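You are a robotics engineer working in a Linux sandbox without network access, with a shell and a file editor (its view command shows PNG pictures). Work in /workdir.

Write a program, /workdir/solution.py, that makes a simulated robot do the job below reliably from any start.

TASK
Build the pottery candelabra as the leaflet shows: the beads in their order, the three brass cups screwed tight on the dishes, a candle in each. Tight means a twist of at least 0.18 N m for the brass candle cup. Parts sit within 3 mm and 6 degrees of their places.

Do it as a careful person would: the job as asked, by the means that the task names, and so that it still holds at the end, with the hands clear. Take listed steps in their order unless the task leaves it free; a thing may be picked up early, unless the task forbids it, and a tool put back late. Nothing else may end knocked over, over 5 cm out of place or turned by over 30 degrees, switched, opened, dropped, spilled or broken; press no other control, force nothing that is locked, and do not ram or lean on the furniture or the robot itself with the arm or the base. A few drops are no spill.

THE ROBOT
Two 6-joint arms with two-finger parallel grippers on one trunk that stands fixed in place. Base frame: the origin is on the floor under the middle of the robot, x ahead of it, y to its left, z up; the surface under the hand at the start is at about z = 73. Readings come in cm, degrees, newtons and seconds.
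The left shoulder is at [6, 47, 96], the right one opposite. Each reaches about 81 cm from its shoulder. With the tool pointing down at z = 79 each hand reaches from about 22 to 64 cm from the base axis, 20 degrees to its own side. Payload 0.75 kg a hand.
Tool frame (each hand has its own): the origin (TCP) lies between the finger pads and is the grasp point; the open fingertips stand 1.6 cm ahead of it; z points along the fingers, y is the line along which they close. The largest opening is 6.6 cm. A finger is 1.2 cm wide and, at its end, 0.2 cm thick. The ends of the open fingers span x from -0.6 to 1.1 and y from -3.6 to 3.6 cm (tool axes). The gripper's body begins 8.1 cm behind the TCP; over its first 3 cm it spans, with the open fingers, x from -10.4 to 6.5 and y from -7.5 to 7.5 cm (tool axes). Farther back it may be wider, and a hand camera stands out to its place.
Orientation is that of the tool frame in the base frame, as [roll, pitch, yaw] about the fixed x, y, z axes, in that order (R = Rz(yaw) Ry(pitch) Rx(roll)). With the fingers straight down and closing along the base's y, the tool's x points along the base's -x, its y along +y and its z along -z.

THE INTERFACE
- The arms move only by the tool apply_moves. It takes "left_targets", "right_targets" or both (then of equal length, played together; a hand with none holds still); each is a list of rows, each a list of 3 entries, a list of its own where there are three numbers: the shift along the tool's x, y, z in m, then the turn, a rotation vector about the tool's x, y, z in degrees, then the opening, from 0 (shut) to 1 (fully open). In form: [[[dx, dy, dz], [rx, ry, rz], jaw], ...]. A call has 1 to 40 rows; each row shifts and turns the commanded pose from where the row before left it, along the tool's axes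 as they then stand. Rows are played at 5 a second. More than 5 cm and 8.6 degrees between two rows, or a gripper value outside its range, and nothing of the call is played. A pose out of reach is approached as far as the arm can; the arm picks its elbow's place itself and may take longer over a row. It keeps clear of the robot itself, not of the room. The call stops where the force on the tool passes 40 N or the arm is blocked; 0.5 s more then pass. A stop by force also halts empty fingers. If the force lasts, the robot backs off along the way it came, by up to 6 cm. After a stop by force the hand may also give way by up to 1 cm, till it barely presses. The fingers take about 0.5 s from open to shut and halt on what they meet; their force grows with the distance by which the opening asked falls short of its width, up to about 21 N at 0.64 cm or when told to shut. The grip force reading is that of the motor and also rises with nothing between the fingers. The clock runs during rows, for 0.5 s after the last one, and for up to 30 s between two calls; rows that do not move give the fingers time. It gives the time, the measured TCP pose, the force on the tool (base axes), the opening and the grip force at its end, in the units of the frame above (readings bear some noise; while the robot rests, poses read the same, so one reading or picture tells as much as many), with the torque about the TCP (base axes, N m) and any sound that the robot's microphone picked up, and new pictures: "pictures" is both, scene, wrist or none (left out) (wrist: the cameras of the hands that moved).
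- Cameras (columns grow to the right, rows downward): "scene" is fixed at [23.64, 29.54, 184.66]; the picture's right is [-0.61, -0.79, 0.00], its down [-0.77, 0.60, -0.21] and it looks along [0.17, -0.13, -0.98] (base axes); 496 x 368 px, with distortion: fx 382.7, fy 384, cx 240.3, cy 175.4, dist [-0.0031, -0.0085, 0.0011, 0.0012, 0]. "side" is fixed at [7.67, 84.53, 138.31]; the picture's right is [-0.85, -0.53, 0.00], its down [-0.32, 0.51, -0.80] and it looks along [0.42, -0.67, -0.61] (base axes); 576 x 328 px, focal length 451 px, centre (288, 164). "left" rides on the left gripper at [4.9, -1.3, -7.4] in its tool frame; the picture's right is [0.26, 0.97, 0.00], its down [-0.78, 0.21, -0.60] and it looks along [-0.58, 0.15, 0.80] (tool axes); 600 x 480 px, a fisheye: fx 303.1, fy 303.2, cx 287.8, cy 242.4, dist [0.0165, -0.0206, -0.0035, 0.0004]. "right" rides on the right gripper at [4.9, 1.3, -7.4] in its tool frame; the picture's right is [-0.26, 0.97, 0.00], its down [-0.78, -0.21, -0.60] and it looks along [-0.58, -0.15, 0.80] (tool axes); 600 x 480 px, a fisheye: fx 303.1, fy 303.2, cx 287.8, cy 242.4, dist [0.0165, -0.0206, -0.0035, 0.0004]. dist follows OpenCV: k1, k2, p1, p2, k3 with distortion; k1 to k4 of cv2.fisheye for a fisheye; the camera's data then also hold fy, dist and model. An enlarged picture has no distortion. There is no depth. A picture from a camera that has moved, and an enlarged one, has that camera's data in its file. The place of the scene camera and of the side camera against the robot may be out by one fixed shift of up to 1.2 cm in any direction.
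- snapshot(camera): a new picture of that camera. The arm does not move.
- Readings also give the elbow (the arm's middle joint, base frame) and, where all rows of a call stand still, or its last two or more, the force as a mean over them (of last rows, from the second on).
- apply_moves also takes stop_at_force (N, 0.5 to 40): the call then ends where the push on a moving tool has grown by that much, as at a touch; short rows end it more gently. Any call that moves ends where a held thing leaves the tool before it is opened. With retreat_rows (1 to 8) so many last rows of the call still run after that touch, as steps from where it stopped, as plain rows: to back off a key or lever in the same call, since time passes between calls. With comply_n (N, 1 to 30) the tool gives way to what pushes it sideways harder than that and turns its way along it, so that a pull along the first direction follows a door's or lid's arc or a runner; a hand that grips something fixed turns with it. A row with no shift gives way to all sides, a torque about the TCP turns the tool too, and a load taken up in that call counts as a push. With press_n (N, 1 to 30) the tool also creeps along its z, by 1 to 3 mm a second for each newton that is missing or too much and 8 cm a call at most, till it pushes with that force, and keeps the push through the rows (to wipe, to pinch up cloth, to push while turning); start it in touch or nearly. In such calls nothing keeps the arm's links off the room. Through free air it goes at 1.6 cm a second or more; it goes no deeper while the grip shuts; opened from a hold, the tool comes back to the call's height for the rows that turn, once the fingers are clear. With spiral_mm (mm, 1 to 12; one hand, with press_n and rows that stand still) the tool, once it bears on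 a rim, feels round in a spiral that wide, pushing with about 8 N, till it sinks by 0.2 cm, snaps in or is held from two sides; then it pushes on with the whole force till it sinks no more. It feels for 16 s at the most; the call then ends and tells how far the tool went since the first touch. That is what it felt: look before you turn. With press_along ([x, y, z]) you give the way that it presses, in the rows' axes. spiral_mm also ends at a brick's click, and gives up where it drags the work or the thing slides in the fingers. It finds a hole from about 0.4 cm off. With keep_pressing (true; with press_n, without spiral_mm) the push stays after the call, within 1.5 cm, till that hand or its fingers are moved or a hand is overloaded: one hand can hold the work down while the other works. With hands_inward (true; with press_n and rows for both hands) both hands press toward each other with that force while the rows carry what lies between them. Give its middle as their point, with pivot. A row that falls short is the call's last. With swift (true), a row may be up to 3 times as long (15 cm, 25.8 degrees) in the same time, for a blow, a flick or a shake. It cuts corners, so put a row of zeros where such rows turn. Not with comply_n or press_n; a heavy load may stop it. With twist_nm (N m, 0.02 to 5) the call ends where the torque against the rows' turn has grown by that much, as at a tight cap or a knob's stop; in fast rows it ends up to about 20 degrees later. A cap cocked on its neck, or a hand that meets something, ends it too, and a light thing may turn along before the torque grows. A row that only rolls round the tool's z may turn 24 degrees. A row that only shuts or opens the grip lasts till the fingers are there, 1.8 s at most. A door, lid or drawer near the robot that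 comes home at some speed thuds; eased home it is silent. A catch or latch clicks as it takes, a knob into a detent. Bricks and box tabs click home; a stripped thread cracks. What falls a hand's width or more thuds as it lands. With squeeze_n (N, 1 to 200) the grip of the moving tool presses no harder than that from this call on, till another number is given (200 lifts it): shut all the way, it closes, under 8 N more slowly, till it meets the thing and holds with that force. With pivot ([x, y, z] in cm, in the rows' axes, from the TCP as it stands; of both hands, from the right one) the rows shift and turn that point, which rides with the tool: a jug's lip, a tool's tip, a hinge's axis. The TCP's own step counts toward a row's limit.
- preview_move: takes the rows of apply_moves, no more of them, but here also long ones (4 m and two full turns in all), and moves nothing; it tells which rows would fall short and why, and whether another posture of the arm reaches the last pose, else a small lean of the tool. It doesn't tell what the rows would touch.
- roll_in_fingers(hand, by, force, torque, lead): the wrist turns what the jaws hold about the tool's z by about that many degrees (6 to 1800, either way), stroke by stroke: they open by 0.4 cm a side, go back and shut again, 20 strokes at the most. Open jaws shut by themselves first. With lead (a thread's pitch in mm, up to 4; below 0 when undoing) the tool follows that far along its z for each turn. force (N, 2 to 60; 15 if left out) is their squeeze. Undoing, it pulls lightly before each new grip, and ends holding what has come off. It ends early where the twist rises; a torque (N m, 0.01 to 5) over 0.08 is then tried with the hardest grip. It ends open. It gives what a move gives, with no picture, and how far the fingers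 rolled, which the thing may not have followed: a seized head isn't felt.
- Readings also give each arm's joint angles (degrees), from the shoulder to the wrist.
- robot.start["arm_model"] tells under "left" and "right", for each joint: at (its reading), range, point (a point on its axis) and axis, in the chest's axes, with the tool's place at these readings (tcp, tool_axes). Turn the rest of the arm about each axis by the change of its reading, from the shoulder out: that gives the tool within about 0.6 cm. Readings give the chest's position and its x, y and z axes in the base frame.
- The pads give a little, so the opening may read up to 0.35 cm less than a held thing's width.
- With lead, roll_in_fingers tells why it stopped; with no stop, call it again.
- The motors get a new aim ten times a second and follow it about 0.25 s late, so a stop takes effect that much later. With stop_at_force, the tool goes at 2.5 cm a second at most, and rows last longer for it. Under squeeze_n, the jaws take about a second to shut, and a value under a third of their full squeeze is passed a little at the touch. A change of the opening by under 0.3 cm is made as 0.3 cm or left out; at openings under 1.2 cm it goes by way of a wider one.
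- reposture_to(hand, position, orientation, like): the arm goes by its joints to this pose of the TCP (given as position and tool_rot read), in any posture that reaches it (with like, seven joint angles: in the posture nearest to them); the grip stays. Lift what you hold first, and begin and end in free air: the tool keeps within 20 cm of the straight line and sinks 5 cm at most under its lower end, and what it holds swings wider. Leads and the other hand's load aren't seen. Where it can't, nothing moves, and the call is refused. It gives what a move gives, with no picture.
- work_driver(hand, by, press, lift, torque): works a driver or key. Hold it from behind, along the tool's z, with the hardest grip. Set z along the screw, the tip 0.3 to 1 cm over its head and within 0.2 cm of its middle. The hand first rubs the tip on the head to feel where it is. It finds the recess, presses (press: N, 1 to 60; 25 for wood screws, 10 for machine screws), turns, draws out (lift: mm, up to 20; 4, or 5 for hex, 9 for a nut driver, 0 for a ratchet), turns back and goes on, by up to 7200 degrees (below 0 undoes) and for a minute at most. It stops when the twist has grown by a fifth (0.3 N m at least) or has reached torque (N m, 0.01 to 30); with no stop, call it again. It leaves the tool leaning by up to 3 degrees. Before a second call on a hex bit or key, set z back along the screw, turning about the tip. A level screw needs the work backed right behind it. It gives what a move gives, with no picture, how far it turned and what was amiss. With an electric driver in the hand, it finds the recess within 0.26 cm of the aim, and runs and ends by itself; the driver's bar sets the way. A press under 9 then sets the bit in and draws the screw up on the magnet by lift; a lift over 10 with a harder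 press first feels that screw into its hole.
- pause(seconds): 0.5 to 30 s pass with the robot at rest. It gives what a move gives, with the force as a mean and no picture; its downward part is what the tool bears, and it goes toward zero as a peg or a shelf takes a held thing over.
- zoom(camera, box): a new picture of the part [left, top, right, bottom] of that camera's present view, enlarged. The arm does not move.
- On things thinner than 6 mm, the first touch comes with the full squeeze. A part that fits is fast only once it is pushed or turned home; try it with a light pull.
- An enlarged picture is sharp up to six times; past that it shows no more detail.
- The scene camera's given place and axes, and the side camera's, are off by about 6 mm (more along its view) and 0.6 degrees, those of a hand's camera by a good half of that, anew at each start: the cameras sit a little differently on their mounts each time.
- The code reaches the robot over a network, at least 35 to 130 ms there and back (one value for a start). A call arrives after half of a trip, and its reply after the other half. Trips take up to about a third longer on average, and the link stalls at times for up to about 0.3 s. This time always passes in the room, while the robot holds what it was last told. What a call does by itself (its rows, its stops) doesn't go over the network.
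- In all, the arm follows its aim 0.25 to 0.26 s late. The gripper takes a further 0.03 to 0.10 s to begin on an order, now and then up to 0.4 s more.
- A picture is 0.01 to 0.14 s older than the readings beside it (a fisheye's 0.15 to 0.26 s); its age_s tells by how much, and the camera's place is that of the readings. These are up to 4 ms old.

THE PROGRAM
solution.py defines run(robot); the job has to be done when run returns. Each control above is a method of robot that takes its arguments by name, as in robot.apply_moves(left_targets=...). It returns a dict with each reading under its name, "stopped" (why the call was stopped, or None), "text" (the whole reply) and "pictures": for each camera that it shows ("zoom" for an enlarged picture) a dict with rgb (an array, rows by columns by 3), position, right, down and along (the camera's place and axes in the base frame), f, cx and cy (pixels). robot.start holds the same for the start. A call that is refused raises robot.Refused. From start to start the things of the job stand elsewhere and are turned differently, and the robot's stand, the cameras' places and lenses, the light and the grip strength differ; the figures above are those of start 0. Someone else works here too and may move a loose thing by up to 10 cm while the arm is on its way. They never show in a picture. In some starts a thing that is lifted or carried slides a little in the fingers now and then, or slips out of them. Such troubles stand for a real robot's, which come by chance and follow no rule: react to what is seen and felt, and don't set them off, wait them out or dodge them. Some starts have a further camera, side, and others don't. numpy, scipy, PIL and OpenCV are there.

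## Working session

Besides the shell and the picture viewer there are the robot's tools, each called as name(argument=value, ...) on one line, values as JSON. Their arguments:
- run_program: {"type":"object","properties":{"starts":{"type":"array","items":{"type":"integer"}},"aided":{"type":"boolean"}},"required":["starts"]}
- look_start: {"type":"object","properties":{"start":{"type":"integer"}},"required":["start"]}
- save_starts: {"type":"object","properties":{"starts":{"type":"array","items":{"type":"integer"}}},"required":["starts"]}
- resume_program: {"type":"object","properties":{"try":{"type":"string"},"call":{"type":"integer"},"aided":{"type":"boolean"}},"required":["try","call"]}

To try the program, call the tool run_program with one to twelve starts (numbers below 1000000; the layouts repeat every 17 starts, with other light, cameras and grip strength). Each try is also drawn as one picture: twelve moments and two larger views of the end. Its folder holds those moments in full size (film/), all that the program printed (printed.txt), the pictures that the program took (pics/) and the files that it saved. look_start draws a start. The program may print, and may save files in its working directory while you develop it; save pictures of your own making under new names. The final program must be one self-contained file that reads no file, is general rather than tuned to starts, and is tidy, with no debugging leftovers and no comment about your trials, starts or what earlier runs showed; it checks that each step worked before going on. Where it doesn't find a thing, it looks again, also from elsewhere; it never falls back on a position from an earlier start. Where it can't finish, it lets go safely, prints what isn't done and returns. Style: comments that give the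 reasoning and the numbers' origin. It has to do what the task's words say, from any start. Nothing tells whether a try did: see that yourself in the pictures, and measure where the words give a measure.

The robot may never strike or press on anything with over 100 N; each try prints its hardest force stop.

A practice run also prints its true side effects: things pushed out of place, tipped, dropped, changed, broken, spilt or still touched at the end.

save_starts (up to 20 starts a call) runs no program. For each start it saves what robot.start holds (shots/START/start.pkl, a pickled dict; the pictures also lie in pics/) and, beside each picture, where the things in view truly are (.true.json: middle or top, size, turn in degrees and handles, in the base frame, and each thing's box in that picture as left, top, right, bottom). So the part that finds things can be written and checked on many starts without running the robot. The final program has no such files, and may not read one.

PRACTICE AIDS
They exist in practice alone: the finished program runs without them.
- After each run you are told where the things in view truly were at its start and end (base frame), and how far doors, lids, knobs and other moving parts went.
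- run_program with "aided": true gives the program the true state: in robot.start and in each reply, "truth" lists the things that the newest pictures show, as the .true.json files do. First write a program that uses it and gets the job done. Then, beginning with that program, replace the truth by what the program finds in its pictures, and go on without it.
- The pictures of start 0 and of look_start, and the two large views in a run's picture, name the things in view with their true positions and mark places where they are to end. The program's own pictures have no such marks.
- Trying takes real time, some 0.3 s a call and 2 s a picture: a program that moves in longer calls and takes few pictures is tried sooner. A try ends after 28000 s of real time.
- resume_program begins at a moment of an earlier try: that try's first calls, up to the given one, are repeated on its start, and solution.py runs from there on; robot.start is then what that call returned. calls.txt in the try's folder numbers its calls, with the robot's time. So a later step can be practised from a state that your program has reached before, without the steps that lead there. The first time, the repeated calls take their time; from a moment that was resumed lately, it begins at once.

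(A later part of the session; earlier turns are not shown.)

```bash
cd /workdir && cat src/p3_*.py src/p4_*.py
```

```text
# ------------------------------------------------------------------------------------- the arms

# The links, as robot.start["arm_model"] gives them: the elbow sits 6 cm off the upper arm's line.
UPPER_ARM, FOREARM, HAND = np.array([6.0, 0.0, 30.0]), 30.0, 19.975
LONGEST = 59.3                       # shoulder to wrist; 60.6 with the elbow quite straight
LOWEST = np.array([-170, -100, 14, -150, 7, -168])     # joint ranges, kept off their ends and
HIGHEST = np.array([170, 69.3, 165, 150, 122, 168])    # off the straight wrist
ROW_SHIFT, ROW_TURN, MOST_ROWS = 4.8, 8.3, 40          # just under what apply_moves accepts
# A joint lags its aim by SAG times the weight's leverage on it, and by FRICTION against its way.
SAG = np.array([0, 0.45, 0.42, 0, 1.6, 0])
FRICTION = np.array([0.24, 0.25, 0.4, 0.16, 0.17, 0.33])
LOADED_FRICTION = np.array([0, 0.2, 0, 0, 0, 0])
DOWN = np.diag([-1.0, 1.0, -1.0])    # fingers down, the hand's camera toward the robot


def leaning(bearing, lean):
    """Tool axes with the fingers tipped by `lean` from straight down toward `bearing`."""
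    return about(2, bearing) @ about(1, -np.asarray(lean)) @ DOWN


class Arm:
    """One arm.  Its poses and joint angles are the true ones: the readings plus `zero`."""

    def __init__(self, robot, side):
        self.robot, self.side = robot, side
        self.sign = -1 if side == 'left' else 1
        self.shoulder = (np.array(robot.start['chest position'])
                         + robot.start['arm_model'][side]['point'][1])
        self.zero = np.zeros(6)
        self.way = np.zeros(6)       # the way that each joint last went, from -1 to 1
        self.bias = np.zeros(6)      # the lag that the last free move showed beyond the model's
        self.jaw = 1.0
        self.parked = self.calibrated = self.camera_known = False
        self.held = None             # the Thing in the fingers, its pose in the tool's frame
        self.note(robot.start)
        self.lose_aim()
        p, R = self.forward(self.read)
        picture = robot.start['pictures'][side]
        self.eye = (picture['position'] - p) @ R                     # the camera on the tool
        self.axes = np.array([picture[k] for k in ('right', 'down', 'along')]) @ R

    # ---- kinematics, for one pose or many

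    def links(self, q):
        """The joints' axes, a point on each, and the tool's pose."""
        q = np.asarray(q, float)
        R = np.broadcast_to(np.eye(3), q.shape[:-1] + (3, 3))
        p = np.broadcast_to(self.shoulder, q.shape[:-1] + (3,))
        axes, points = [], []
        for j, (axis, link) in enumerate(((2, 0 * UP), (1, UPPER_ARM), (1, FOREARM * UP),
                                          (2, 0 * UP), (1, 0 * UP), (2, HAND * UP))):
            sign = self.sign if axis == 2 else 1
            axes.append(sign * R[..., axis])
            points.append(p)
            R = R @ about(axis, sign * q[..., j])
            p = p + R @ link
        return np.stack(axes, -2), np.stack(points, -2), p, R

    def forward(self, q):
        return self.links(q)[2:]

    def inverse(self, p, R):
        """Joint angles with the elbow up; a pose out of reach gives a straight elbow."""
        wrist = p - HAND * R[..., 2] - self.shoulder
        upper, offset = norm(UPPER_ARM), np.arctan2(UPPER_ARM[0], UPPER_ARM[2])
        bend = np.arccos(np.clip((norm(wrist) ** 2 - upper ** 2 - FOREARM ** 2)
                                 / (2 * upper * FOREARM), -1, 1))
        tip = (np.arctan2(norm(wrist[..., :2]), wrist[..., 2])
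               - np.arctan2(FOREARM * np.sin(bend), upper + FOREARM * np.cos(bend)))
        bearing = np.arctan2(wrist[..., 1], wrist[..., 0])
        M = np.swapaxes(about(2, np.degrees(bearing)) @ about(1, np.degrees(tip + bend)), -1, -2) @ R
        return np.degrees(np.stack([
            self.sign * bearing, tip - offset, bend + offset,
            self.sign * np.arctan2(M[..., 1, 2], M[..., 0, 2]),
            np.arccos(np.clip(M[..., 2, 2], -1, 1)),
            self.sign * np.arctan2(M[..., 2, 1], -M[..., 2, 0])], -1))

    def spare(self, p, R):
        """How far within reach a pose is, in cm or in units of 5 degrees; below 0 if out."""
        q = self.inverse(p, R) - self.zero
        return np.minimum(LONGEST - norm(p - HAND * R[..., 2] - self.shoulder),
                          np.minimum(q - LOWEST, HIGHEST - q).min(-1) / 5)

    def jacobian(self, q, point):
        """Shift of a point riding on the tool, and the tool's turn, per degree of each joint."""
        axes, points, _, _ = self.links(q)
        return np.c_[np.radians(np.cross(axes, point - points)), axes].T

    def bearing(self, point):
        return np.degrees(np.arctan2(*(point - self.shoulder)[1::-1]))

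    # ---- readings

    def note(self, reply):
        roll, pitch, yaw = reply[self.side + '_tool_rot']
        self.read = self.inverse(np.array(reply[self.side + '_position']),
                                 about(2, yaw) @ about(1, pitch) @ about(0, roll))
        self.opening = reply[self.side + '_finger_gap']
        self.reply = reply
        return reply

    @property
    def q(self):
        return self.read + self.zero

    @property
    def pose(self):
        return self.forward(self.q)

    def picture(self):
        """The hand camera's picture that came with the last move, or else a new one."""
        return (self.reply.get('pictures', {}).pop(self.side, None)
                or self.robot.snapshot(camera=self.side)['pictures'][self.side])

    def view(self, picture=None):
        """What the hand's camera sees, with the fingers masked."""
        p, R = self.pose
        view = View(picture or self.picture(), p + R @ self.eye, self.axes @ R.T)
        view.cover(fingers(self.opening, FINGER[:3]), p, R)
        view.cover(fingers(self.opening, FINGER[2:]), p, R, grow=10)
        return view

    def find_camera(self, pictures):
        """Correct the camera's place on the tool by where the open fingers show in it."""
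        model, fits = fingers(FULL_OPENING, FINGER[:2]), []
        for picture in pictures:
            view = View(picture, self.eye, self.axes)
            view.cover(fingers(FULL_OPENING, ((-1.9, -2, 2, 0, 2.2),) + FINGER[2:]),
                       np.zeros(3), np.eye(3))
            starts = [p for depth in (-0.07, 0, 0.07)
                      for p in search(view, model, -depth * self.eye, np.eye(3), 50)]
            # The cameras sit some 0.35 cm and 0.35 degrees off their given places.
            fits.append(best(Fit(view, model, (p, np.eye(3)), belief(0.35, 0.3),
                                 (10, 6, 4, 3, 2, 1.5, 1.5), (np.zeros(3), np.eye(3)), 0.1)
                             for p in starts))
        fit = best(fits)
        debug('camera', self.side, fit.p, turn_vector(fit.R), [round(f.score, 2) for f in fits])  #DEV
        if fit.score < 0.75:
            raise Trouble(f'the {self.side} fingers do not show in their camera')
        self.eye, self.axes = (self.eye - fit.p) @ fit.R, self.axes @ fit.R
        self.camera_known = True

    # ---- motion

    def lag_at(self, q, way):
        """By how much the aim has to lead the joints when they go this way."""
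        axes, points, _, R = self.links(q)
        # The weights of upper arm, forearm and hand, on a lever of 30 cm.
        centres = ((0.8, points[1:3].mean(0), 1), (0.7, points[2:4].mean(0), 2),
                   (1.0, points[4] + 8 * R[:, 2], 5))
        load = sum(weight * (np.cross(centre - points, UP) * axes).sum(1) * (np.arange(6) <= last)
                   for weight, centre, last in centres) / 30
        return SAG * load + (FRICTION + LOADED_FRICTION * np.abs(load)) * way + self.bias

    def lose_aim(self):
        """At the start and after a stop, the commanded angles can only be guessed."""
        self.way = np.zeros(6)
        self.aim = self.read + self.lag_at(self.q, 0)

    def jump(self, q):
        """Go to q by the robot's own planning.  This also makes the aim known again."""
        self.bias, self.way = np.zeros(6), np.zeros(6)
        aim = q - self.zero + self.lag_at(q, 0)
        p, R = self.forward(aim)
        orientation = np.degrees([np.arctan2(R[2, 1], R[2, 2]), -np.arcsin(R[2, 0]),
                                  np.arctan2(R[1, 0], R[0, 0])])
        self.note(self.robot.reposture_to(hand=self.side, position=p.tolist(),
                                          orientation=orientation.tolist(),
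                                          like=np.insert(aim, 2, 0).tolist()))
        self.aim = aim

    def play(self, rows, picture=False, **options):
        """Send rows to the robot.  A stop that was not asked for is trouble."""
        while rows:
            now, rows = rows[:MOST_ROWS], rows[MOST_ROWS:]
            reply = self.note(self.robot.apply_moves(
                pictures='wrist' if picture and not rows else 'none',
                **{self.side + '_targets': now}, **options))
            if reply['stopped']:
                debug('stopped', reply['stopped'])  #DEV
                self.lose_aim()
                if 'left the tool' in reply['stopped']:
                    self.held = None
                if 'twist_nm' in options and 'torque' in reply['stopped']:
                    break
                raise Trouble(reply['stopped'].split(';')[0])
        return reply

    def follow(self, path, picture=False, rest=0, free=True):
        """Go through these joint angles, about one row each.

        The aim leads each joint by its lag.  What is left over at the end of a `free` move,
        one that ends in touch with nothing, is added to that lead.
        """
        rows, last = [], self.q
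        for q in path:
            self.way = np.clip(self.way + (q - last) / 0.04, -1, 1)
            last, goal = q, q - self.zero + self.lag_at(q, self.way)
            rows += self.rows(self.aim, goal)
            self.aim = goal
        # A fisheye's picture is up to 0.26 s old, so the hand rests for two rows before it.
        self.play(rows + [[[0, 0, 0], [0, 0, 0], self.jaw]] * max(rest, 2 * picture), picture)
        debug('  follow', self.side, len(rows), 'miss', last - self.q, 'xyz', self.pose[0] - self.forward(last)[0], 'F', self.reply[self.side + '_wrist_force'], '' if free else 'touch')  #DEV
        if free:
            self.bias = np.clip(self.bias + last - self.q, -1.5, 1.5)

    def rows(self, start, end):
        """Rows for apply_moves that take the aim from one set of joint angles to another."""
        for count in range(1, 200):
            p, R = self.forward(np.linspace(start, end, count + 1))
            shifts = [R[i].T @ (p[i + 1] - p[i]) for i in range(count)]
            turns = [turn_vector(R[i].T @ R[i + 1]) for i in range(count)]
            if norm(shifts).max() < ROW_SHIFT and norm(turns).max() < ROW_TURN:
                break
        return [[(s / 100).tolist(), t.tolist(), self.jaw] for s, t in zip(shifts, turns)]

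    def line(self, start, end):
        """Joint angles along the straight way between two poses."""
        (p0, R0), (p1, R1) = start, end
        twist = turn_vector(R1 @ R0.T)
        t = np.linspace(0, 1, int(norm(p1 - p0) + norm(twist) / 3) + 2)
        return self.inverse(p0 + (p1 - p0) * t[:, None], np.array([turn(twist * k) @ R0 for k in t]))

    def glide(self, path, pace=4.0, **options):
        """Follow a close-set joint path at `pace` cm a row, easing in and out against swinging."""
        p, R = self.forward(path)
        turns = np.degrees(norm(np.diff(R, axis=0).reshape(-1, 9))) / np.sqrt(2)
        way = np.r_[0, np.cumsum(np.maximum(norm(np.diff(p, axis=0)) / pace, turns / 7.5) + 1e-6)]
        count = int(way[-1]) + 1 + (2 if pace > 1 else 0)
        steps = np.minimum(np.minimum(np.arange(count), np.arange(count)[::-1]) * 0.35 + 0.3, 1)
        marks = np.cumsum(steps) / steps.sum() * way[-1]
        self.follow(np.array([np.interp(marks, way, joint) for joint in path.T]).T, **options)

    def move(self, p, R=None, pace=2.0, **options):
        """Go straight to a pose; without R the tool keeps its direction."""
        self.glide(self.line(self.pose, (p, self.pose[1] if R is None else R)), pace, **options)

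    def settle(self, point, goal, axis, within=0.1):
        """Bring a point given in the tool's frame onto the line through `goal` along `axis`."""
        for attempt in range(5):
            p, R = self.pose
            miss = across(goal - p - R @ point, axis)
            if norm(miss) < within or attempt == 4:
                debug('settle', attempt, '%.2f' % norm(miss))  #DEV
                return
            # Mostly by the joints with little friction: the shoulder overshoots when reversed.
            ease = np.array([0.3, 0.02, 0.1, 0.3, 0.5, 0.1])
            J = frame(axis)[:, :2].T @ self.jacobian(self.q, p + R @ point)[:3] * ease
            step = J.T @ np.linalg.solve(J @ J.T + 0.02 ** 2 * np.eye(2), miss @ frame(axis)[:, :2])
            self.follow([self.q + 0.85 * ease * step])

    def grip(self, opening):
        """Set the fingers' opening and give them time to get there."""
        self.jaw = min(opening / FULL_OPENING, 1.0)
        self.follow([], rest=3, free=False)

    def release(self, opening):
        """Let go, taking the strain off the joints so that the hand doesn't spring away."""
        self.way = np.zeros(6)
        self.follow([self.q], free=False)
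        self.held = None
        self.grip(opening)

    def roll(self, by, pace, **options):
        """Turn the last joint alone, clockwise as the tool looks, at `pace` degrees a row.

        Returns the torque against that turn afterwards, in N m.
        """
        count = int(abs(by) / pace) + 1
        self.aim = self.aim + np.eye(6)[5] * self.sign * by
        self.play([[[0, 0, 0], [0, 0, by / count], self.jaw]] * count, **options)
        return -self.forward(self.read)[1][:, 2] @ self.reply[self.side + '_moment']


# ------------------------------------------------------------------ the base, and arm calibration

class Base:
    """The candelabra as built so far, and a Kalman filter on its pose and both arms' zeros.

    The arms are a few degrees off their readings, mostly through wrong joint zeros.  Each
    sighting of the base from another posture tells more of these.
    """
    ZERO_SPREAD = [1.5, 1.0, 1.0, 4.0, 1.5, 3.0]
    PLAY = np.array([0.07, 0.07, 0.1, 0.2, 0.2, 0.2])     # gear play, which no reading shows

    def __init__(self, arms, p, R):
        self.arms, self.p, self.R = arms, p, R
        self.stacks = [[], [], []]                        # the kinds on each rod, from below
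        self.ends_known = False                           # from overhead they look alike
        self.covariance = np.diag(np.r_[self.ZERO_SPREAD * 2, np.zeros(6)] ** 2)
        self.loosen([2.0, 2.0, 0.5, 3.0, 3.0, 3.0])

    def loosen(self, spread):
        """Allow for the base having moved by about so much."""
        self.covariance[12:, 12:] += np.diag(np.square(spread))

    def seat(self, index, kind, level=None):
        """Height over the plate of the middle of a part that sits at this level of a stack."""
        below = self.stacks[index][:level]
        return sum(RISE[k] for k in below) + SHAPES[kind].half

    def mouth(self, index, kind):
        """Height over the plate at which a part's foot has to enter: a rod's tip or a cup's rim."""
        if kind == 'candle':
            return self.seat(index, 'cup', -1) + SHAPES['cup'].half
        return ROD_LENGTH[index]

    def rods(self):
        return self.p + np.outer(ROD_X, self.R[:, 0])

    @property
    def yaw(self):
        return np.degrees(np.arctan2(self.R[1, 0], self.R[0, 0]))

    def model(self):
        return BARE_BASE + [(SHAPES[kind], np.array([ROD_X[i], 0, self.seat(i, kind, level)]))
                            for i, stack in enumerate(self.stacks)
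                            for level, kind in enumerate(stack)]

    def match(self, view, R, spread):
        """The best fit in a view, for a pose that is expected with this covariance."""
        weight, model, expected = np.linalg.inv(spread), self.model(), (self.p, R)
        doubt = np.sqrt(np.linalg.eigvalsh(spread[:3, :3])[-1])
        fit = Fit(view, model, expected, weight, (8, 5, 3, 2, 1.5, 1.5))
        if doubt < 0.25 and fit.score > 0.6:
            return fit
        # Too unsure for a fit from one start: search the picture at several tilts.
        variances, ways = np.linalg.eigh(spread[3:, 3:])
        tilts = [0 * UP] + [sign * np.sqrt(v) * way for v, way in zip(variances, ways.T)
                            for sign in (1, -1) if v > 1.5 ** 2]
        radius = 20 + 3 * doubt * view.focal[0] / norm(self.p - view.eye)
        starts = [(p, turn(tilt) @ R) for tilt in tilts
                  for p in search(view, model, self.p, turn(tilt) @ R, radius, 1, 0.5)]
        rough = best(Fit(view, model, start, weight, (14, 10, 8, 6, 4, 3, 2), expected, 0.5)
                     for start in starts)
        return best([fit, Fit(view, model, (rough.p, rough.R), weight, (4, 3, 2, 1.5, 1.5), expected)])

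    def sight(self, arm, view):
        """Fit the base in a hand's view and learn from it.

        Returns the base's pose as this arm sees it right now, play included.
        """
        slot = 6 * self.arms.index(arm)
        J = arm.jacobian(arm.q, self.p)
        C = np.zeros((6, 18))
        C[:, slot:slot + 6], C[:, 12:] = -J, np.eye(6)
        S = C @ self.covariance @ C.T + (J * self.PLAY ** 2) @ J.T + np.diag([0.03] * 3 + [0.1] * 3) ** 2
        weight, fit = np.linalg.inv(S), self.match(view, self.R, S)
        if not self.ends_known:
            other = self.match(view, self.R @ about(2, 180), S)
            debug('ends %.2f %.2f' % (fit.score, other.score))  #DEV
            if other.score > fit.score:
                fit, self.R = other, self.R @ about(2, 180)
        surprise = np.r_[fit.p - self.p, turn_vector(fit.R @ self.R.T)]
        debug('sight', arm.side, 'score %.2f len %.0f doubt %.2f' % (fit.score, fit.length, np.sqrt(np.linalg.eigvalsh(S[:3, :3])[-1])), surprise)  #DEV
        show('base', view, fit)  #DEV
        self.fit = fit  #DEV
        if fit.score < 0.5 or fit.length < 15:
            raise Trouble('the base is not where it was expected')
        self.ends_known = True
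        gain = self.covariance @ C.T @ weight
        change = gain @ surprise
        self.covariance -= gain @ (S - np.linalg.inv(weight + fit.info)) @ gain.T
        self.covariance[:12, :12] += np.eye(12) * 0.02 ** 2   # keeps the filter from setting hard
        seen_from, was = arm.pose, (fit.p, fit.R)
        for i, each in enumerate(self.arms):
            each.zero = each.zero + change[6 * i:6 * i + 6]
        self.p, self.R = self.p + change[12:15], turn(change[15:]) @ self.R
        shift = arm.pose[1] @ seen_from[1].T
        return arm.pose[0] + shift @ (was[0] - seen_from[0]), shift @ was[1]
```

```bash
cd /workdir && cat src/p5_*.py src/p6_*.py
```

```text
# ---------------------------------------------------------------- the table, seen from overhead

TABLE, MAT = 73.0, 73.9              # heights of the table and of the mat on it
MAP_CORNER, MAP_SCALE, MAP_SIZE = np.array([92.0, 80.0]), 5, (420, 800)    # 5 cells to the cm
MAP_HEIGHT = 75.0                    # the pictures are laid onto this plane, that of most parts

# Colours as log(red/green), log(green/blue) and log(green), less those of the ground (the mean
# of mat and table), which takes out the light and the camera's cast: mean and spread.
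COLOURS = {
    'mat': ((0.05, -0.03, -0.3), (0.04, 0.05, 0.25)),
    'table': ((-0.04, 0.03, 0.15), (0.035, 0.035, 0.2)),
    'ball': ((-0.48, -0.68, -0.15), (0.15, 0.18, 0.4)),
    'barrel': ((-0.53, 0.0, 0.1), (0.13, 0.12, 0.35)),
    'diamond': ((0.5, -0.05, -0.4), (0.17, 0.13, 0.35)),
    'disc': ((-0.08, 0.6, 0.44), (0.08, 0.2, 0.17)),
    'dish': ((-0.23, -0.24, 0.52), (0.05, 0.07, 0.22)),
    'cup': ((0.22, 0.95, -0.65), (0.17, 0.42, 0.5)),
    'candle': ((-0.1, 0.17, 0.36), (0.07, 0.06, 0.25)),
    'cloth': ((0.39, -0.13, -0.5), (0.05, 0.04, 0.2)),
    'other': ((-0.2, -0.3, -0.5), (0.4, 0.4, 0.9)),
}


def tints(rgb):
    level = np.log(rgb + np.float32(6))
    return np.stack([level[..., 0] - level[..., 1], level[..., 1] - level[..., 2], level[..., 1]], -1)


def cell(point):
    """Row and column on the map."""
    return (MAP_CORNER - np.asarray(point)[..., :2]) * MAP_SCALE


def oblong(length, width, yaw=0.0):
    """A filter kernel on the map: a round-ended bar, or a disc where it is as wide as long."""
    half = int(length / 2 * MAP_SCALE) + 1
    x, y = np.mgrid[-half:half + 1, -half:half + 1] / MAP_SCALE
    X = np.dstack([x, y]) @ about(2, yaw)[:2, :2]
    X[..., 0] = np.maximum(np.abs(X[..., 0]) - (length - width) / 2, 0)
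    return (norm(X) <= width / 2).astype(np.uint8)


def mean_over(image, kernel, hole=None):
    if hole is not None:
        kernel = kernel - np.pad(hole, (len(kernel) - len(hole)) // 2)
    return cv2.filter2D(image, -1, kernel.astype(np.float32) / kernel.sum())


class Thing:
    """A loose part: its kind, its pose, and how well it showed."""

    def __init__(self, kind, p, R, score):
        self.kind, self.shape, self.p, self.R, self.score = kind, SHAPES[kind], p, R, score


class Survey:
    """A map of the table from nine enlarged tiles of the scene camera's view."""

    def __init__(self, robot):
        height, width = robot.start['pictures']['scene']['rgb'].shape[:2]
        cells = np.moveaxis(np.indices(MAP_SIZE), 0, -1)
        plane = np.dstack([MAP_CORNER - cells / MAP_SCALE, np.full(MAP_SIZE, MAP_HEIGHT)])
        colour, total = np.zeros(MAP_SIZE + (3,), np.float32), np.zeros(MAP_SIZE, np.float32)
        self.tiles = []
        for column, row in np.ndindex(3, 3):
            box = np.array([column, row] * 2) * 0.32 + [0, 0, 0.36, 0.36]
            box = [int(round(side)) for side in box * ([width, height] * 2)]
            picture = robot.zoom(camera='scene', box=box)['pictures']['zoom']
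            tile = View(picture, np.array(picture['position']),
                        np.array([picture[k] for k in ('right', 'down', 'along')]))
            pixels = tile.project(plane).astype(np.float32)
            inside = np.minimum(pixels, np.array(tile.mask.shape[::-1]) - 1 - pixels).min(-1)
            weight = np.clip(inside, 0, 40)
            colour += cv2.remap(tile.smooth, pixels, None, cv2.INTER_LINEAR) * weight[..., None]
            total += weight
            self.tiles.append(tile)
        self.read(colour / np.maximum(total, 1e-6)[..., None], tile.eye)

    def read(self, colour, eye):
        """Sort the map's cells by colour, and find the mat and the big obstacles."""
        self.eye = eye
        self.colour = colour  #DEV
        tint = tints(colour)
        # In front of the robot most of what shows is dark mat or light table.
        (top, left), (bottom, right) = cell([[70, 45], [25, -35]]).astype(int)
        sample = tint[top:bottom:3, left:right:3][colour[top:bottom:3, left:right:3, 0] > 0]
        grounds = np.percentile(sample, [25, 80], axis=0)
        grounds[:, :2] = np.median(sample[:, :2], axis=0)
        for _ in range(5):
            nearer = norm((sample[:, None] - grounds) * [1, 1, 0.25]).argmin(1)
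            grounds = np.array([np.median(sample[nearer == i], axis=0) for i in (0, 1)])
        tint -= grounds.mean(0)
        odds = {name: np.exp(-0.5 * (((tint - mean) / spread) ** 2).sum(-1)) / np.prod(spread)
                for name, (mean, spread) in COLOURS.items()}
        total = sum(odds.values()) + 0.02
        self.share = {name: (odd / total).astype(np.float32) for name, odd in odds.items()}
        self.ground = self.share['mat'] + self.share['table']

        def large(share, width):
            """Where a colour fills patches at least this wide."""
            patch = (mean_over(share, oblong(1.5, 1.5)) > 0.5).astype(np.uint8)
            patch = cv2.morphologyEx(patch, cv2.MORPH_CLOSE, oblong(1.5, 1.5))
            return cv2.morphologyEx(patch, cv2.MORPH_OPEN, oblong(width, width))
        self.cloth = large(self.share['cloth'] + self.share['diamond'], 5.5)
        self.leaflet = large((1 - self.ground) * (np.arange(MAP_SIZE[0]) < cell([68, 0])[0])[:, None]
                             .astype(np.float32), 9)
        self.leaflet &= mean_over(self.share['dish'], oblong(12, 12)) > 0.15
        # The mat is the dark patch in the middle; parts on it may have bitten off corners.
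        dark = (cv2.blur(self.share['mat'] * (tint[..., 2] < -0.05), (3, 3)) > 0.5).astype(np.uint8)
        _, patches = cv2.connectedComponents(cv2.morphologyEx(dark, cv2.MORPH_OPEN, oblong(2, 2)))
        middle = patches[top:bottom, left:right]
        mat = np.argwhere(patches == np.bincount(middle[middle > 0], minlength=2).argmax())
        self.mat = np.zeros(MAP_SIZE, np.uint8)
        if len(mat):
            corners = cv2.boxPoints(cv2.minAreaRect(mat[:, ::-1].astype(np.float32)))
            cv2.fillPoly(self.mat, [np.round(corners).astype(np.int32)], 1)

    def place(self, row_column, height):
        """The point at this height that shows at a cell of the map."""
        seen = np.r_[MAP_CORNER - np.array(row_column) / MAP_SCALE, MAP_HEIGHT]
        return self.eye + (seen - self.eye) * (height - self.eye[2]) / (MAP_HEIGHT - self.eye[2])

    def shown_at(self, points):
        """The cells of the map at which points show."""
        rays = points - self.eye
        return cell(self.eye + rays * (MAP_HEIGHT - self.eye[2]) / rays[..., 2:])

    def floor(self, row_column):
        row, column = np.clip(np.round(row_column).astype(int), 0, np.array(MAP_SIZE) - 1)
        return MAT if self.mat[row, column] else TABLE

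    def find_base(self):
        """The plate's pose, but for which end is which, or None."""
        pale = cv2.resize(self.share['dish'] * (1 - self.leaflet), None, fx=0.5, fy=0.5,
                          interpolation=cv2.INTER_AREA)
        found = []
        for yaw in range(0, 180, 3):
            inner, outer = oblong(14.2, 4.4, yaw), oblong(16.2, 6.4, yaw)   # at half scale
            match = mean_over(pale, inner) - mean_over(pale, outer, inner)
            found.append((match.max(), yaw, np.unravel_index(match.argmax(), match.shape)))
        score, yaw, where = max(found)
        where, along = 2 * np.array(where) + 0.5, about(2, yaw)[:, 0]
        debug('base in map %.2f' % score, yaw)  #DEV
        if score < 0.35:
            return None
        floors = [self.floor(where + MAP_SCALE * x * along[:2]) for x in (-12, 0, 12)]
        height = (np.mean(floors) + floors[1]) / 2 + PLATE_THICKNESS
        return self.place(where, height), about(2, yaw)

    def patch(self, model, p, R):
        """The cells of the map that a model covers."""
        covered = np.zeros(MAP_SIZE, np.uint8)
        for shape, offset in model:
            cells = self.shown_at((shape.cloud + offset) @ R.T + p)[:, ::-1]
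            cv2.fillPoly(covered, [cv2.convexHull(np.round(8 * cells).astype(np.int32))], 1, shift=3)
        return covered

    def hints(self, free):
        """Patches of a part's colour and size with bare ground round them: (kind, cells)."""
        for kind, shape in SHAPES.items():
            share = self.share[kind] + (kind == 'diamond') * self.share['cloth']
            core, reach = 1.7 * shape.radius, 2 * max(shape.radius, shape.half) + 0.6
            ring = oblong(reach + 2, reach + 2), oblong(reach, reach)
            match = ((mean_over(share * free, oblong(core, core)) - mean_over(share, *ring))
                     * np.clip(2 * mean_over(self.ground, *ring), 0, 1))
            cells = np.argwhere((share + self.share['other']) * free > 0.3)
            while match.max() > 0.2:
                where = np.unravel_index(match.argmax(), MAP_SIZE)
                cv2.circle(match, (int(where[1]), int(where[0])), int(0.6 * reach * MAP_SCALE), 0, -1)
                for _ in range(3):
                    blob = cells[norm(cells - where) < 0.5 * reach * MAP_SCALE]
                    where = blob.mean(0) if len(blob) else where
                if len(blob) > 20:
                    yield kind, blob

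    def try_as(self, kind, blob, lying):
        """The thing that a patch shows if it is of this kind, scored by outline and colour."""
        shape, where = SHAPES[kind], blob.mean(0)
        p = self.place(where, self.floor(where) + (shape.radius if lying else shape.half))
        tile = min(self.tiles, key=lambda t: np.abs(t.project(p) / t.mask.shape[::-1] - 0.5).max())
        if lying:
            along = np.r_[np.linalg.eigh(np.cov(blob.T))[1][:, 1], 0]
            starts = [(p, frame(along @ about(2, yaw))) for yaw in (-35, 0, 35, 145, 180, 215)]
        else:
            starts = [(q, np.eye(3)) for q in search(tile, alone(shape), p, np.eye(3), 14)]
        fit = best(Fit(tile, alone(shape), start, belief([0.7, 0.7, 0.2], [4, 4, 15]),
                       (5, 3, 2, 1.5, 1.5)) for start in starts)
        patch = self.patch(alone(shape), fit.p, fit.R)
        inside, border = patch > 0, cv2.dilate(patch, oblong(1.4, 1.4)) > patch
        if not inside.any():
            return Thing(kind, p, np.eye(3), 0), inside
        contrast = self.ground[border].mean() - self.ground[inside].mean()
        score = 0.35 * fit.score + 0.4 * contrast + 0.25 * self.share[kind][inside].mean()
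        return Thing(kind, fit.p, fit.R if lying else np.eye(3), score), inside

    def find_things(self, model, p, R):
        """All that may be loose parts, beside the candelabra that stands at this pose."""
        taken = cv2.dilate(self.patch(model, p, R), oblong(1.4, 1.4)) | self.leaflet | self.cloth
        taken[int(cell([16, 0])[0]):] = 1                  # the robot's own place
        # Glare and shade make the yellowish parts look alike, so each is tried as all of them.
        alike, guesses = ('disc', 'dish', 'cup', 'candle'), []
        for hint, blob in self.hints(1 - taken):
            for kind in alike if hint in alike else (hint,):
                guesses += [self.try_as(kind, blob, lying)
                            for lying in range(1 + (kind in ('barrel', 'cup', 'candle')))]
        things = []
        for thing, inside in sorted(guesses, key=lambda guess: -guess[0].score):
            if thing.score > 0.4 and taken[inside].mean() < 0.35:
                things.append(thing)
                taken |= inside
        return things


# ------------------------------------------------------------------------------ keeping clear

# Balls (x, y, z, radius) that fill a finger, with y counted from half the opening, and the rest
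# of the hand: its rail, the camera in use, the second camera on the far side, and the wrist.
FINGER_BALLS = np.array([(x, y, z, r) for *xs, y, z, r in (
    (0.05, 0.55, 0.15, 1.4, 0.27), (-0.2, 0.65, 0.38, 0.6, 0.38), (-0.45, 0.75, 0.66, -0.5, 0.55),
    (-0.7, 0.8, 1.0, -1.7, 0.75), (-0.9, 0.9, 1.3, -3.0, 1.0), (-1.6, 1.6, 1.65, -4.6, 1.3),
    (-1.7, 1.7, 1.85, -6.2, 1.4)) for x in xs])
HAND_BALLS = np.array([(x, y, -8.7, 1.8) for x in (-1.6, 1.6) for y in (-6.2, -3.1, 0, 3.1, 6.2)]
                      + [(5.2, y, -8.6, 1.8) for y in (-1.3, 1.3)]
                      + [(-5.5, 0, -10.8, 2.2), (-9.8, 0, -11.7, 3.4)]
                      + [(0, 0, z, 3.4) for z in (-13, -16.5, -20)])
NO_WAY = 1000.0                      # the cost of what can't be done


def outside(sideways, upward):
    """Signed distance from a body, given those from its side and from its end."""
    return (np.hypot(np.maximum(sideways, 0), np.maximum(upward, 0))
            + np.minimum(np.maximum(sideways, upward), 0))


def off_plate(points):
    """Level distance from the plate's outline, for points in the base's frame."""
    return outside(np.abs(points[..., 0]) - 12.3, np.abs(points[..., 1]) - PLATE_HALF_WIDTH + 2) - 2


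class Room:
    """Everything that stands on the table, for working out how close a hand comes to it."""

    def __init__(self, survey, things, base):
        self.things, self.base = things, base
        self.shift = np.zeros(3)     # where the arms find things, less where the survey saw them

        def distances(region):
            away, within = (cv2.distanceTransform(part.astype(np.uint8), cv2.DIST_L2, 5)
                            for part in (region == 0, region > 0))
            return np.clip(away - within, -500, 500) / MAP_SCALE
        self.maps = np.dstack([distances(r) for r in (survey.mat, survey.cloth, survey.leaflet)])

    def slide(self, offset):
        """Move all that the survey saw, once a hand has seen how far off it is."""
        self.shift = self.shift + offset * [1, 1, 0]
        for thing in self.things:
            thing.p = thing.p + offset * [1, 1, 0]

    def level_gaps(self, points):
        """Level distances from the mat, the cloth and the leaflet; below 0 inside."""
        cells = np.clip(np.round(cell(points - self.shift)).astype(int), 0, np.array(MAP_SIZE) - 1)
        return np.moveaxis(self.maps[cells[..., 0], cells[..., 1]], -1, 0)

    def floor(self, points):
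        return np.where(self.level_gaps(points)[0] < 0, MAT, TABLE)

    def gaps(self, points, radii, without=()):
        """The gaps between balls and each obstacle, along a new last axis."""
        mat, cloth, leaflet = self.level_gaps(points)
        height, base = points[..., 2] - TABLE, self.base
        gaps = [np.minimum(height, outside(mat, height - (MAT - TABLE))),
                outside(cloth, height - np.clip(4 - cloth, 4, 10)) + 1,   # a soft heap, 10 cm high
                leaflet + 0.2 * np.maximum(height - 2, 0)]                # it leans back
        bodies = [(t.p, t.R[:, 2], t.shape) for t in self.things if t not in without]
        if base not in without:
            local = (points - base.p) @ base.R
            gaps.append(outside(off_plate(local), local[..., 2]))
            bodies += [(base.p + base.R @ offset, base.R[:, 2], shape)
                       for shape, offset in base.model()[1:]]
        low, high = points.reshape(-1, 3).min(0) - 12, points.reshape(-1, 3).max(0) + 12
        for centre, axis, shape in bodies:
            if (low < centre).all() and (centre < high).all():
                relative = points - centre
                along = relative @ axis
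                beside = np.sqrt(np.maximum((relative ** 2).sum(-1) - along ** 2, 0))
                gaps.append(outside(beside - shape.radius, np.abs(along) - shape.half))
        return np.stack(gaps, -1) - np.asarray(radii)[..., None]

    def arm_gaps(self, arm, q, opening, without=(), held=None):
        """The least gap between the arm and each obstacle, for each set of joint angles."""
        _, joints, p, R = arm.links(q)
        finger = FINGER_BALLS + [0, opening / 2, 0, 0]
        balls = [finger, finger * [1, -1, 1, 1], HAND_BALLS]
        if held:
            reach = max(held.shape.half - 0.6 * held.shape.radius, 0)
            balls.append([np.r_[held.p + k * reach * held.R[:, 2], 1.15 * held.shape.radius]
                          for k in (-1, 0, 1)])
        balls = np.vstack(balls)
        forearm = [joints[..., 4, :] * (1 - k) + joints[..., 2, :] * k for k in (0.15, 0.3, 0.5)]
        points = np.concatenate([p[..., None, :] + balls[:, :3] @ np.swapaxes(R, -1, -2),
                                 np.stack(forearm, -2)], -2)
        gaps = self.gaps(points, np.r_[balls[:, 3], [3.3] * 3], without)
        gaps[..., :2 * len(finger), 0] += 0.6              # the fingertips may brush the floor
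        return gaps.min(-2)

    def cost(self, arm, p, R, opening, stations, without=()):
        """How awkward it is to work at each of these poses.

        The hand also has to pass `stations`: (cm back along the tool, cm up) from the pose.
        """
        back, up = np.array(stations, float).T[..., None]
        points = p[..., None, :] - back * R[..., None, :, 2] + up * UP
        axes = np.broadcast_to(R[..., None, :, :], points.shape + (3,))
        spare = arm.spare(points, axes).min(-1)
        able = (spare > 0) & (R[..., 2, 2] < -0.2)
        cost = np.full(spare.shape, NO_WAY)
        if able.any():
            q = arm.inverse(points[able], axes[able])
            gaps = self.arm_gaps(arm, q, opening, without).min(1)
            cost[able] = (np.square(np.maximum(1.5 - gaps, 0)).sum(-1)
                          + 40 * np.maximum(0.2 - gaps, 0).sum(-1)
                          + 0.7 * np.square(np.maximum(2 - spare[able], 0))
                          + np.square(q[:, 0, 3] / 90) + np.square(q[:, 0, 5] / 150)
                          + NO_WAY * (gaps.min(-1) < -0.3))
        return cost

    def route(self, arm, p, R):
        """A joint path to a pose: up, across at the lowest height that is clear, and down."""
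        def raised(point, axes, height):
            point = np.r_[point[:2], max(height, point[2])]
            while norm(point - HAND * axes[:, 2] - arm.shoulder) > LONGEST + 0.5:
                point = point + 0.3 * unit((arm.shoulder - point) * [1, 1, 0])
            return point, axes
        for height in np.arange(min(arm.pose[0][2], p[2]), 108, 2):
            first, last = raised(*arm.pose, height), raised(p, R, height)
            over = np.linspace(arm.inverse(*first), arm.inverse(*last), 40)
            opening = max(arm.opening, arm.jaw * FULL_OPENING)
            if self.arm_gaps(arm, over, opening, held=arm.held).min() > 2.2:
                break
        return np.vstack([arm.line(arm.pose, first), over, arm.line(last, (p, R))])
```

```bash
cd /workdir && cat src/p7_*.py
```

```text
# ------------------------------------------------------------------------------------- planning

# Where a part is gripped: the tool's x and z at which its middle sits, and how far up its own
# axis the grip is moved.  Flat parts sit near the fingertips, which then stay off the floor; a
# cup sits on the tool's axis, round which it is turned; a candle's foot stays free for the cup.
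GRIPS = {'diamond': (0.3, 0.9, 0), 'ball': (0.3, 0.9, 0), 'barrel': (0.3, 0.9, 0),
         'disc': (0.3, 1.2, 0), 'dish': (0.3, 1.1, 0.25), 'cup': (0.05, 1.1, 0),
         'candle': (0.3, 1.1, 1.8)}
BEADS = ('diamond', 'ball', 'barrel', 'disc')          # these may go on either way up
LEANS = np.r_[0:50:5, 50:66:2, 70, 75:180:15]    # angles between the fingers and a part's axis
# The tilts at which a part can be let go on the table, each with its cost: a squat part rocks
# upright from 20 degrees (a cup tips at 40), a long one may also be laid on its side.
SET_DOWN = ({kind: ((0, 0), (20, 6)) for kind in SHAPES}
            | {'cup': ((0, 0), (20, 6), (90, 20))}
            | {kind: ((0, 0), (90, 20)) for kind in ('barrel', 'candle')})
LOOK = (5, 3)                        # a hand looks at its work from so far back and so far up
HOVER = 3.0                          # a part is first held this high over its rod
UPRIGHT_REACH = 53.5                 # from a shoulder, fingers down; 56.7 with nothing to spare


def gripped(kind, lean):
    """A part as it sits in the fingers, with its pose in the tool's frame."""
    x, z, up = GRIPS[kind]
    R = leaning(0, lean).T
    return Thing(kind, np.array([x, 0, z]) - up * R[:, 2], R, 1.0)


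def open_for(kind, room):
    """The fingers' opening that leaves this much room on each side of a part."""
    return min(2 * (SHAPES[kind].radius + room), FULL_OPENING)


def resting_height(shape, axis):
    """Height of a part's middle over the floor that it touches."""
    return -(shape.cloud @ frame(axis)[2]).min()


class Plan:
    """A pose at which an arm has a part in its fingers, and how awkward that is."""

    def __init__(self, cost, arm, held, p, R, thing=None):
        self.cost, self.arm, self.held, self.p, self.R, self.thing = cost, arm, held, p, R, thing
        self.tightness = cost        # the share of the cost that comes from this pose alone

    @property
    def possible(self):
        return self.cost < NO_WAY / 2


def cheapest(plans):
    return min(plans, key=lambda plan: plan.cost, default=Plan(NO_WAY, None, None, None, None))


class Planner:
    """Chooses hands, grips and places."""

    def __init__(self, arms):
        self.arms, self.room = arms, None
        self.failures = []           # places at which a grip has come to nothing
        self.variety = 0.0           # grows with trouble, so that a new try is made another way
        self.random = np.random.default_rng(0)

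    def distances(self, points):
        """Level distances from each arm's shoulder, along a new first axis."""
        return np.array([norm((points - arm.shoulder)[..., :2]) for arm in self.arms])

    def pose(self, arm, held, point, axis, opening, stations, without=(), extra=None):
        """The best of all tool poses that have a held part at this point, along this axis."""
        # One of them points straight away from the shoulder, for the longest reach.
        x, y, _ = (point - arm.shoulder) * [1, 1, 0] @ frame(axis)
        R = (frame(axis) @ about(2, np.degrees(np.arctan2(y, x)) + np.arange(0, 360, 10))
             @ swing(DOWN @ held.R[:, 2], UP) @ DOWN)
        p = point - R @ held.p
        cost = self.room.cost(arm, p, R, opening, stations, without)
        cost += self.variety * self.random.random(len(cost)) + (extra(p, R) if extra else 0)
        return Plan(cost.min(), arm, held, p[cost.argmin()], R[cost.argmin()])

    def mount(self, arm, held, index):
        """How to put a held part into its place on a rod."""
        base, lean = self.room.base, angle(held.R[:, 2], -UP)
        seat = base.seat(index, held.kind)
        rise = base.mouth(index, held.kind) + HOVER + held.shape.half - seat
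        plan = self.pose(arm, held, base.p + base.R @ [ROD_X[index], 0, seat], base.R[:, 2],
                         open_for(held.kind, 0.6), [(0, 0), (0, rise), LOOK])
        if held.kind == 'cup':       # it has to run true when the last joint turns
            plan.cost += NO_WAY * (lean > 4 or norm(held.p[:2]) > 0.35)
        else:                        # from a leaning hand, the camera sees under the part
            plan.cost += (max(30 - lean, 0) / 20) ** 2
        return plan

    def mounters(self, kind, index):
        """The arms that could mount a part of this kind with a good grip."""
        held = gripped(kind, 0 if kind == 'cup' else 35)
        return [arm for arm in self.arms if self.mount(arm, held, index).possible]

    def onward(self, arm, kind, index):
        """For each lean of the grip, the cost of all that follows it.

        Where a part can't be mounted at once it is set down and taken anew: upright, for which
        the camera under the hand allows a lean of 55, or else lying and turned another way.
        """
        costs = np.full(len(LEANS), NO_WAY)
        for tilt, cost in SET_DOWN[kind]:
            costs = np.minimum(costs, np.where(np.abs(LEANS - tilt) <= 55, 15 + cost, NO_WAY))
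        if index is None:
            return costs
        costs += 10 * (arm not in self.mounters(kind, index))
        return np.minimum(costs, [self.mount(arm, gripped(kind, lean), index).cost for lean in LEANS])

    def grasp(self, things, index, current=None):
        """The best grip on one of these things of one kind, given the rod that it is for.

        With `current`, a plan whose hand is already there, small changes are preferred.
        """
        plans = []
        for arm in self.arms if things else ():
            kind, onward = things[0].kind, self.onward(arm, things[0].kind, index)
            stay = current and arm is current.arm
            extra = (lambda p, R: norm((R - current.R).reshape(-1, 9))) if stay else None
            for thing in things:
                axes = [thing.R[:, 2]] + [-thing.R[:, 2]] * (kind in BEADS)
                more = (30 * max(0.6 - thing.score, 0) + 4 * (current is not None and not stay)
                        + arm.parked + 8 * sum(norm(thing.p - p) < 3 for p in self.failures))
                # The farthest go first, while the stacks that the arm passes over are low.
                more -= 0.8 * max(self.distances(thing.p).min() - 62, 0)
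                for axis in axes:
                    for lean, later in zip(LEANS, onward):
                        if later < NO_WAY / 2 and abs(angle(axis, UP) - lean) < 75:
                            plan = self.pose(arm, gripped(kind, lean), thing.p, axis,
                                             open_for(kind, 1.0), [(0, 0), (2.5, 0), LOOK, (0, 4)],
                                             [thing], extra)
                            plan.cost, plan.thing = plan.cost + later + more, thing
                            plans.append(plan)
        return cheapest(plans)

    def blocker(self, things, index):
        """The part that should be moved aside before one of these things is gripped, if any."""
        room, plan = self.room, self.grasp(things, index)
        if plan.possible and plan.tightness < 10:
            return None
        everything, costs = room.things, {None: min(plan.cost, NO_WAY / 2) - 8}
        for other in everything:
            if other not in things and any(norm(other.p - thing.p) < 16 for thing in things):
                room.things = [thing for thing in everything if thing is not other]
                costs[other] = self.grasp(things, index).cost
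        room.things = everything
        return min(costs, key=costs.get)

    def set_down(self, arm, index=None, shift=None):
        """Where to put the held part, to take it anew for a rod or to let the base pass."""
        room, held = self.room, arm.held
        spots = np.mgrid[24:66:3, -45:46:3, 0:1].reshape(3, -1).T.astype(float)
        spots[:, 2] = room.floor(spots)
        free = room.gaps(spots + 2 * UP, 0)[:, 1:].min(1)
        if shift is not None:
            free = np.minimum(free, self.swept(spots, shift[None])[0])
        next_arms = self.arms if index is None else self.mounters(held.kind, index) or self.arms
        away = np.array([norm((spots - each.shoulder)[:, :2]) for each in next_arms])
        size = max(held.shape.radius, held.shape.half)
        cost = (np.maximum(np.abs(away.min(0) - 42) - 8, 0) + 0.4 * np.maximum(9 - free, 0) ** 2
                + 0.05 * norm(spots - arm.pose[0]) + 2 * (away.min(0) > 52)
                + NO_WAY * (free < size + 2) + NO_WAY * (np.abs(room.level_gaps(spots)[0]) < size + 1.5)
                + NO_WAY * (norm((spots - arm.shoulder)[:, :2]) > 72))
        plans = []
        for k in np.argsort(cost)[:100]:
            for tilt, more in SET_DOWN[held.kind]:
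                for yaw in range(0, 360, 30) if tilt == 90 else (0,):
                    if cheapest(plans).cost > cost[k] + more + 2:
                        axis = (about(2, arm.bearing(spots[k]) + yaw) @ about(1, tilt))[:, 2]
                        point = spots[k] + resting_height(held.shape, axis) * UP
                        plan = self.pose(arm, held, point, axis, open_for(held.kind, 0.8),
                                         [(0, 0), (0, 4), LOOK])
                        if tilt == 90 and plan.possible:   # it must then lie right for a new grip
                            plan.cost += min(self.pose(each, gripped(held.kind, 60), point, axis, 5,
                                                       [(0, 0), LOOK]).cost for each in next_arms)
                        plan.cost += cost[k] + more
                        plans = [cheapest(plans + [plan])]
        return cheapest(plans)

    def swept(self, points, shifts):
        """For each shift of the base, how near its plate comes to each point on the way."""
        base = self.room.base
        places = base.p + shifts[:, None, None] * np.linspace(0, 1, 12)[:, None]
        return off_plate((points[:, None] - places) @ about(2, base.yaw)).min(-1)

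    def drag(self):
        """How to pull the base to where the cups can be screwed on from straight above.

        Returns the shift, the things in its way, and the grip on the middle rod.
        """
        room, base = self.room, self.room.base
        shifts = np.mgrid[-28:1, -24:25, 0:1].reshape(3, -1).T.astype(float)
        shifts = shifts[shifts[:, 0] <= -0.03 * np.abs(shifts[:, 1])]    # never up onto the mat
        rim = np.mgrid[-15:16:2, -5.4:5.5:5.4, 0:1].reshape(3, -1).T @ about(2, base.yaw).T
        rim = base.p + shifts[:, None] + rim
        on_mat = (room.floor(rim) == MAT).mean(1)
        points = np.array([thing.p for thing in room.things]).reshape(-1, 3)
        gaps = self.swept(points, shifts) - [thing.shape.radius for thing in room.things]
        rods = base.rods() + shifts[:, None]
        nearer, farther = np.sort(self.distances(rods), 0)
        # Half on the mat it would rock on the mat's edge.  The robot's stand begins at x = 18.
        cost = (0.2 * norm(shifts) + 3 * (on_mat % 1 > 0) + 40 * on_mat * (1 - on_mat)
                + 5 * (gaps < 1.5).sum(1) + 0.5 * (gaps < 4).sum(1)
                + 0.5 * np.maximum(nearer.max(1) - UPRIGHT_REACH + 2, 0)
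                + 0.5 * np.maximum(farther - 64, 0).sum(1)
                + NO_WAY * (nearer.max(1) > UPRIGHT_REACH) + NO_WAY * (rim[..., 0].min(1) < 18.5))
        # To reach a far part the arm lies low over the last 32 cm, where no rod should stand.
        for point, distances in zip(points, self.distances(points).T):
            if distances.min() > 64:
                back = unit((self.arms[distances.argmin()].shoulder - point) * [1, 1, 0])
                lane = point + np.clip((rods - point) @ back, 0, 32)[..., None] * back
                cost += np.maximum(11 - norm((rods - lane)[..., :2]).min(1), 0)
        for k in np.argsort(cost)[:40]:
            in_way = [thing for thing, gap in zip(room.things, gaps[k]) if gap < 1.5]
            plan = cheapest(self.pinch(arm, lean, shifts[k], in_way)
                            for arm in self.arms for lean in (30, 38, 46))
            if cost[k] < NO_WAY / 2 and plan.cost < 25:
                return shifts[k], in_way, plan
        raise Trouble('there is no way to bring the base within reach')

    def pinch(self, arm, lean, shift, gone):
        """A grip on the middle rod, low down so that the base doesn't tip when it is pulled."""
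        room, held = self.room, gripped('ball', lean)

        def on_the_way(p, R):
            return sum(room.cost(arm, p + share * shift, R, 3.0, [(0, 0), LOOK], gone + [room.base])
                       for share in (0.33, 0.67, 1)) / 2
        return self.pose(arm, held, room.base.p + 2.2 * room.base.R[:, 2], room.base.R[:, 2], 3.0,
                         [(0, 0), LOOK], gone, on_the_way)

    def overview(self, arm, lean, roll):
        """A pose near this lean and roll from which the hand's camera sees the whole base."""
        middle = self.room.base.p + 3 * UP
        more, distance = np.mgrid[0:40:2, 25:38:3].reshape(2, -1)
        R = leaning(arm.bearing(middle), lean + more) @ about(2, roll)
        # The base then shows just clear of the fingers, 13 degrees inward from the tool's z.
        ahead = np.array([4.9, 0, -7.4]) + np.outer(distance, about(1, -13)[:, 2])
        p = middle - (R @ ahead[..., None])[..., 0]
        cost = self.room.cost(arm, p, R, FULL_OPENING, [(0, 0), (-2, 0)]) + 0.3 * more + 0.5 * distance
        return Plan(cost.min(), arm, None, p[cost.argmin()], R[cost.argmin()])

    def viewpoint(self, point, turn_away):
        """A pose from which a hand's camera sees a point from 16 cm, from a side that varies."""
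        ahead = Thing('ball', np.array([0.3, 0, 8.0]), leaning(0, 30).T, 1.0)

        def side(arm):
            wanted = about(2, arm.bearing(point) + (0, 50, -50, 20)[turn_away % 4])[:, 0]
            return lambda p, R: 3 * arm.parked - 10 * R[:, :, 2] @ wanted
        return cheapest(self.pose(arm, ahead, point, UP, FULL_OPENING, [(0, 0)], extra=side(arm))
                        for arm in self.arms)
```

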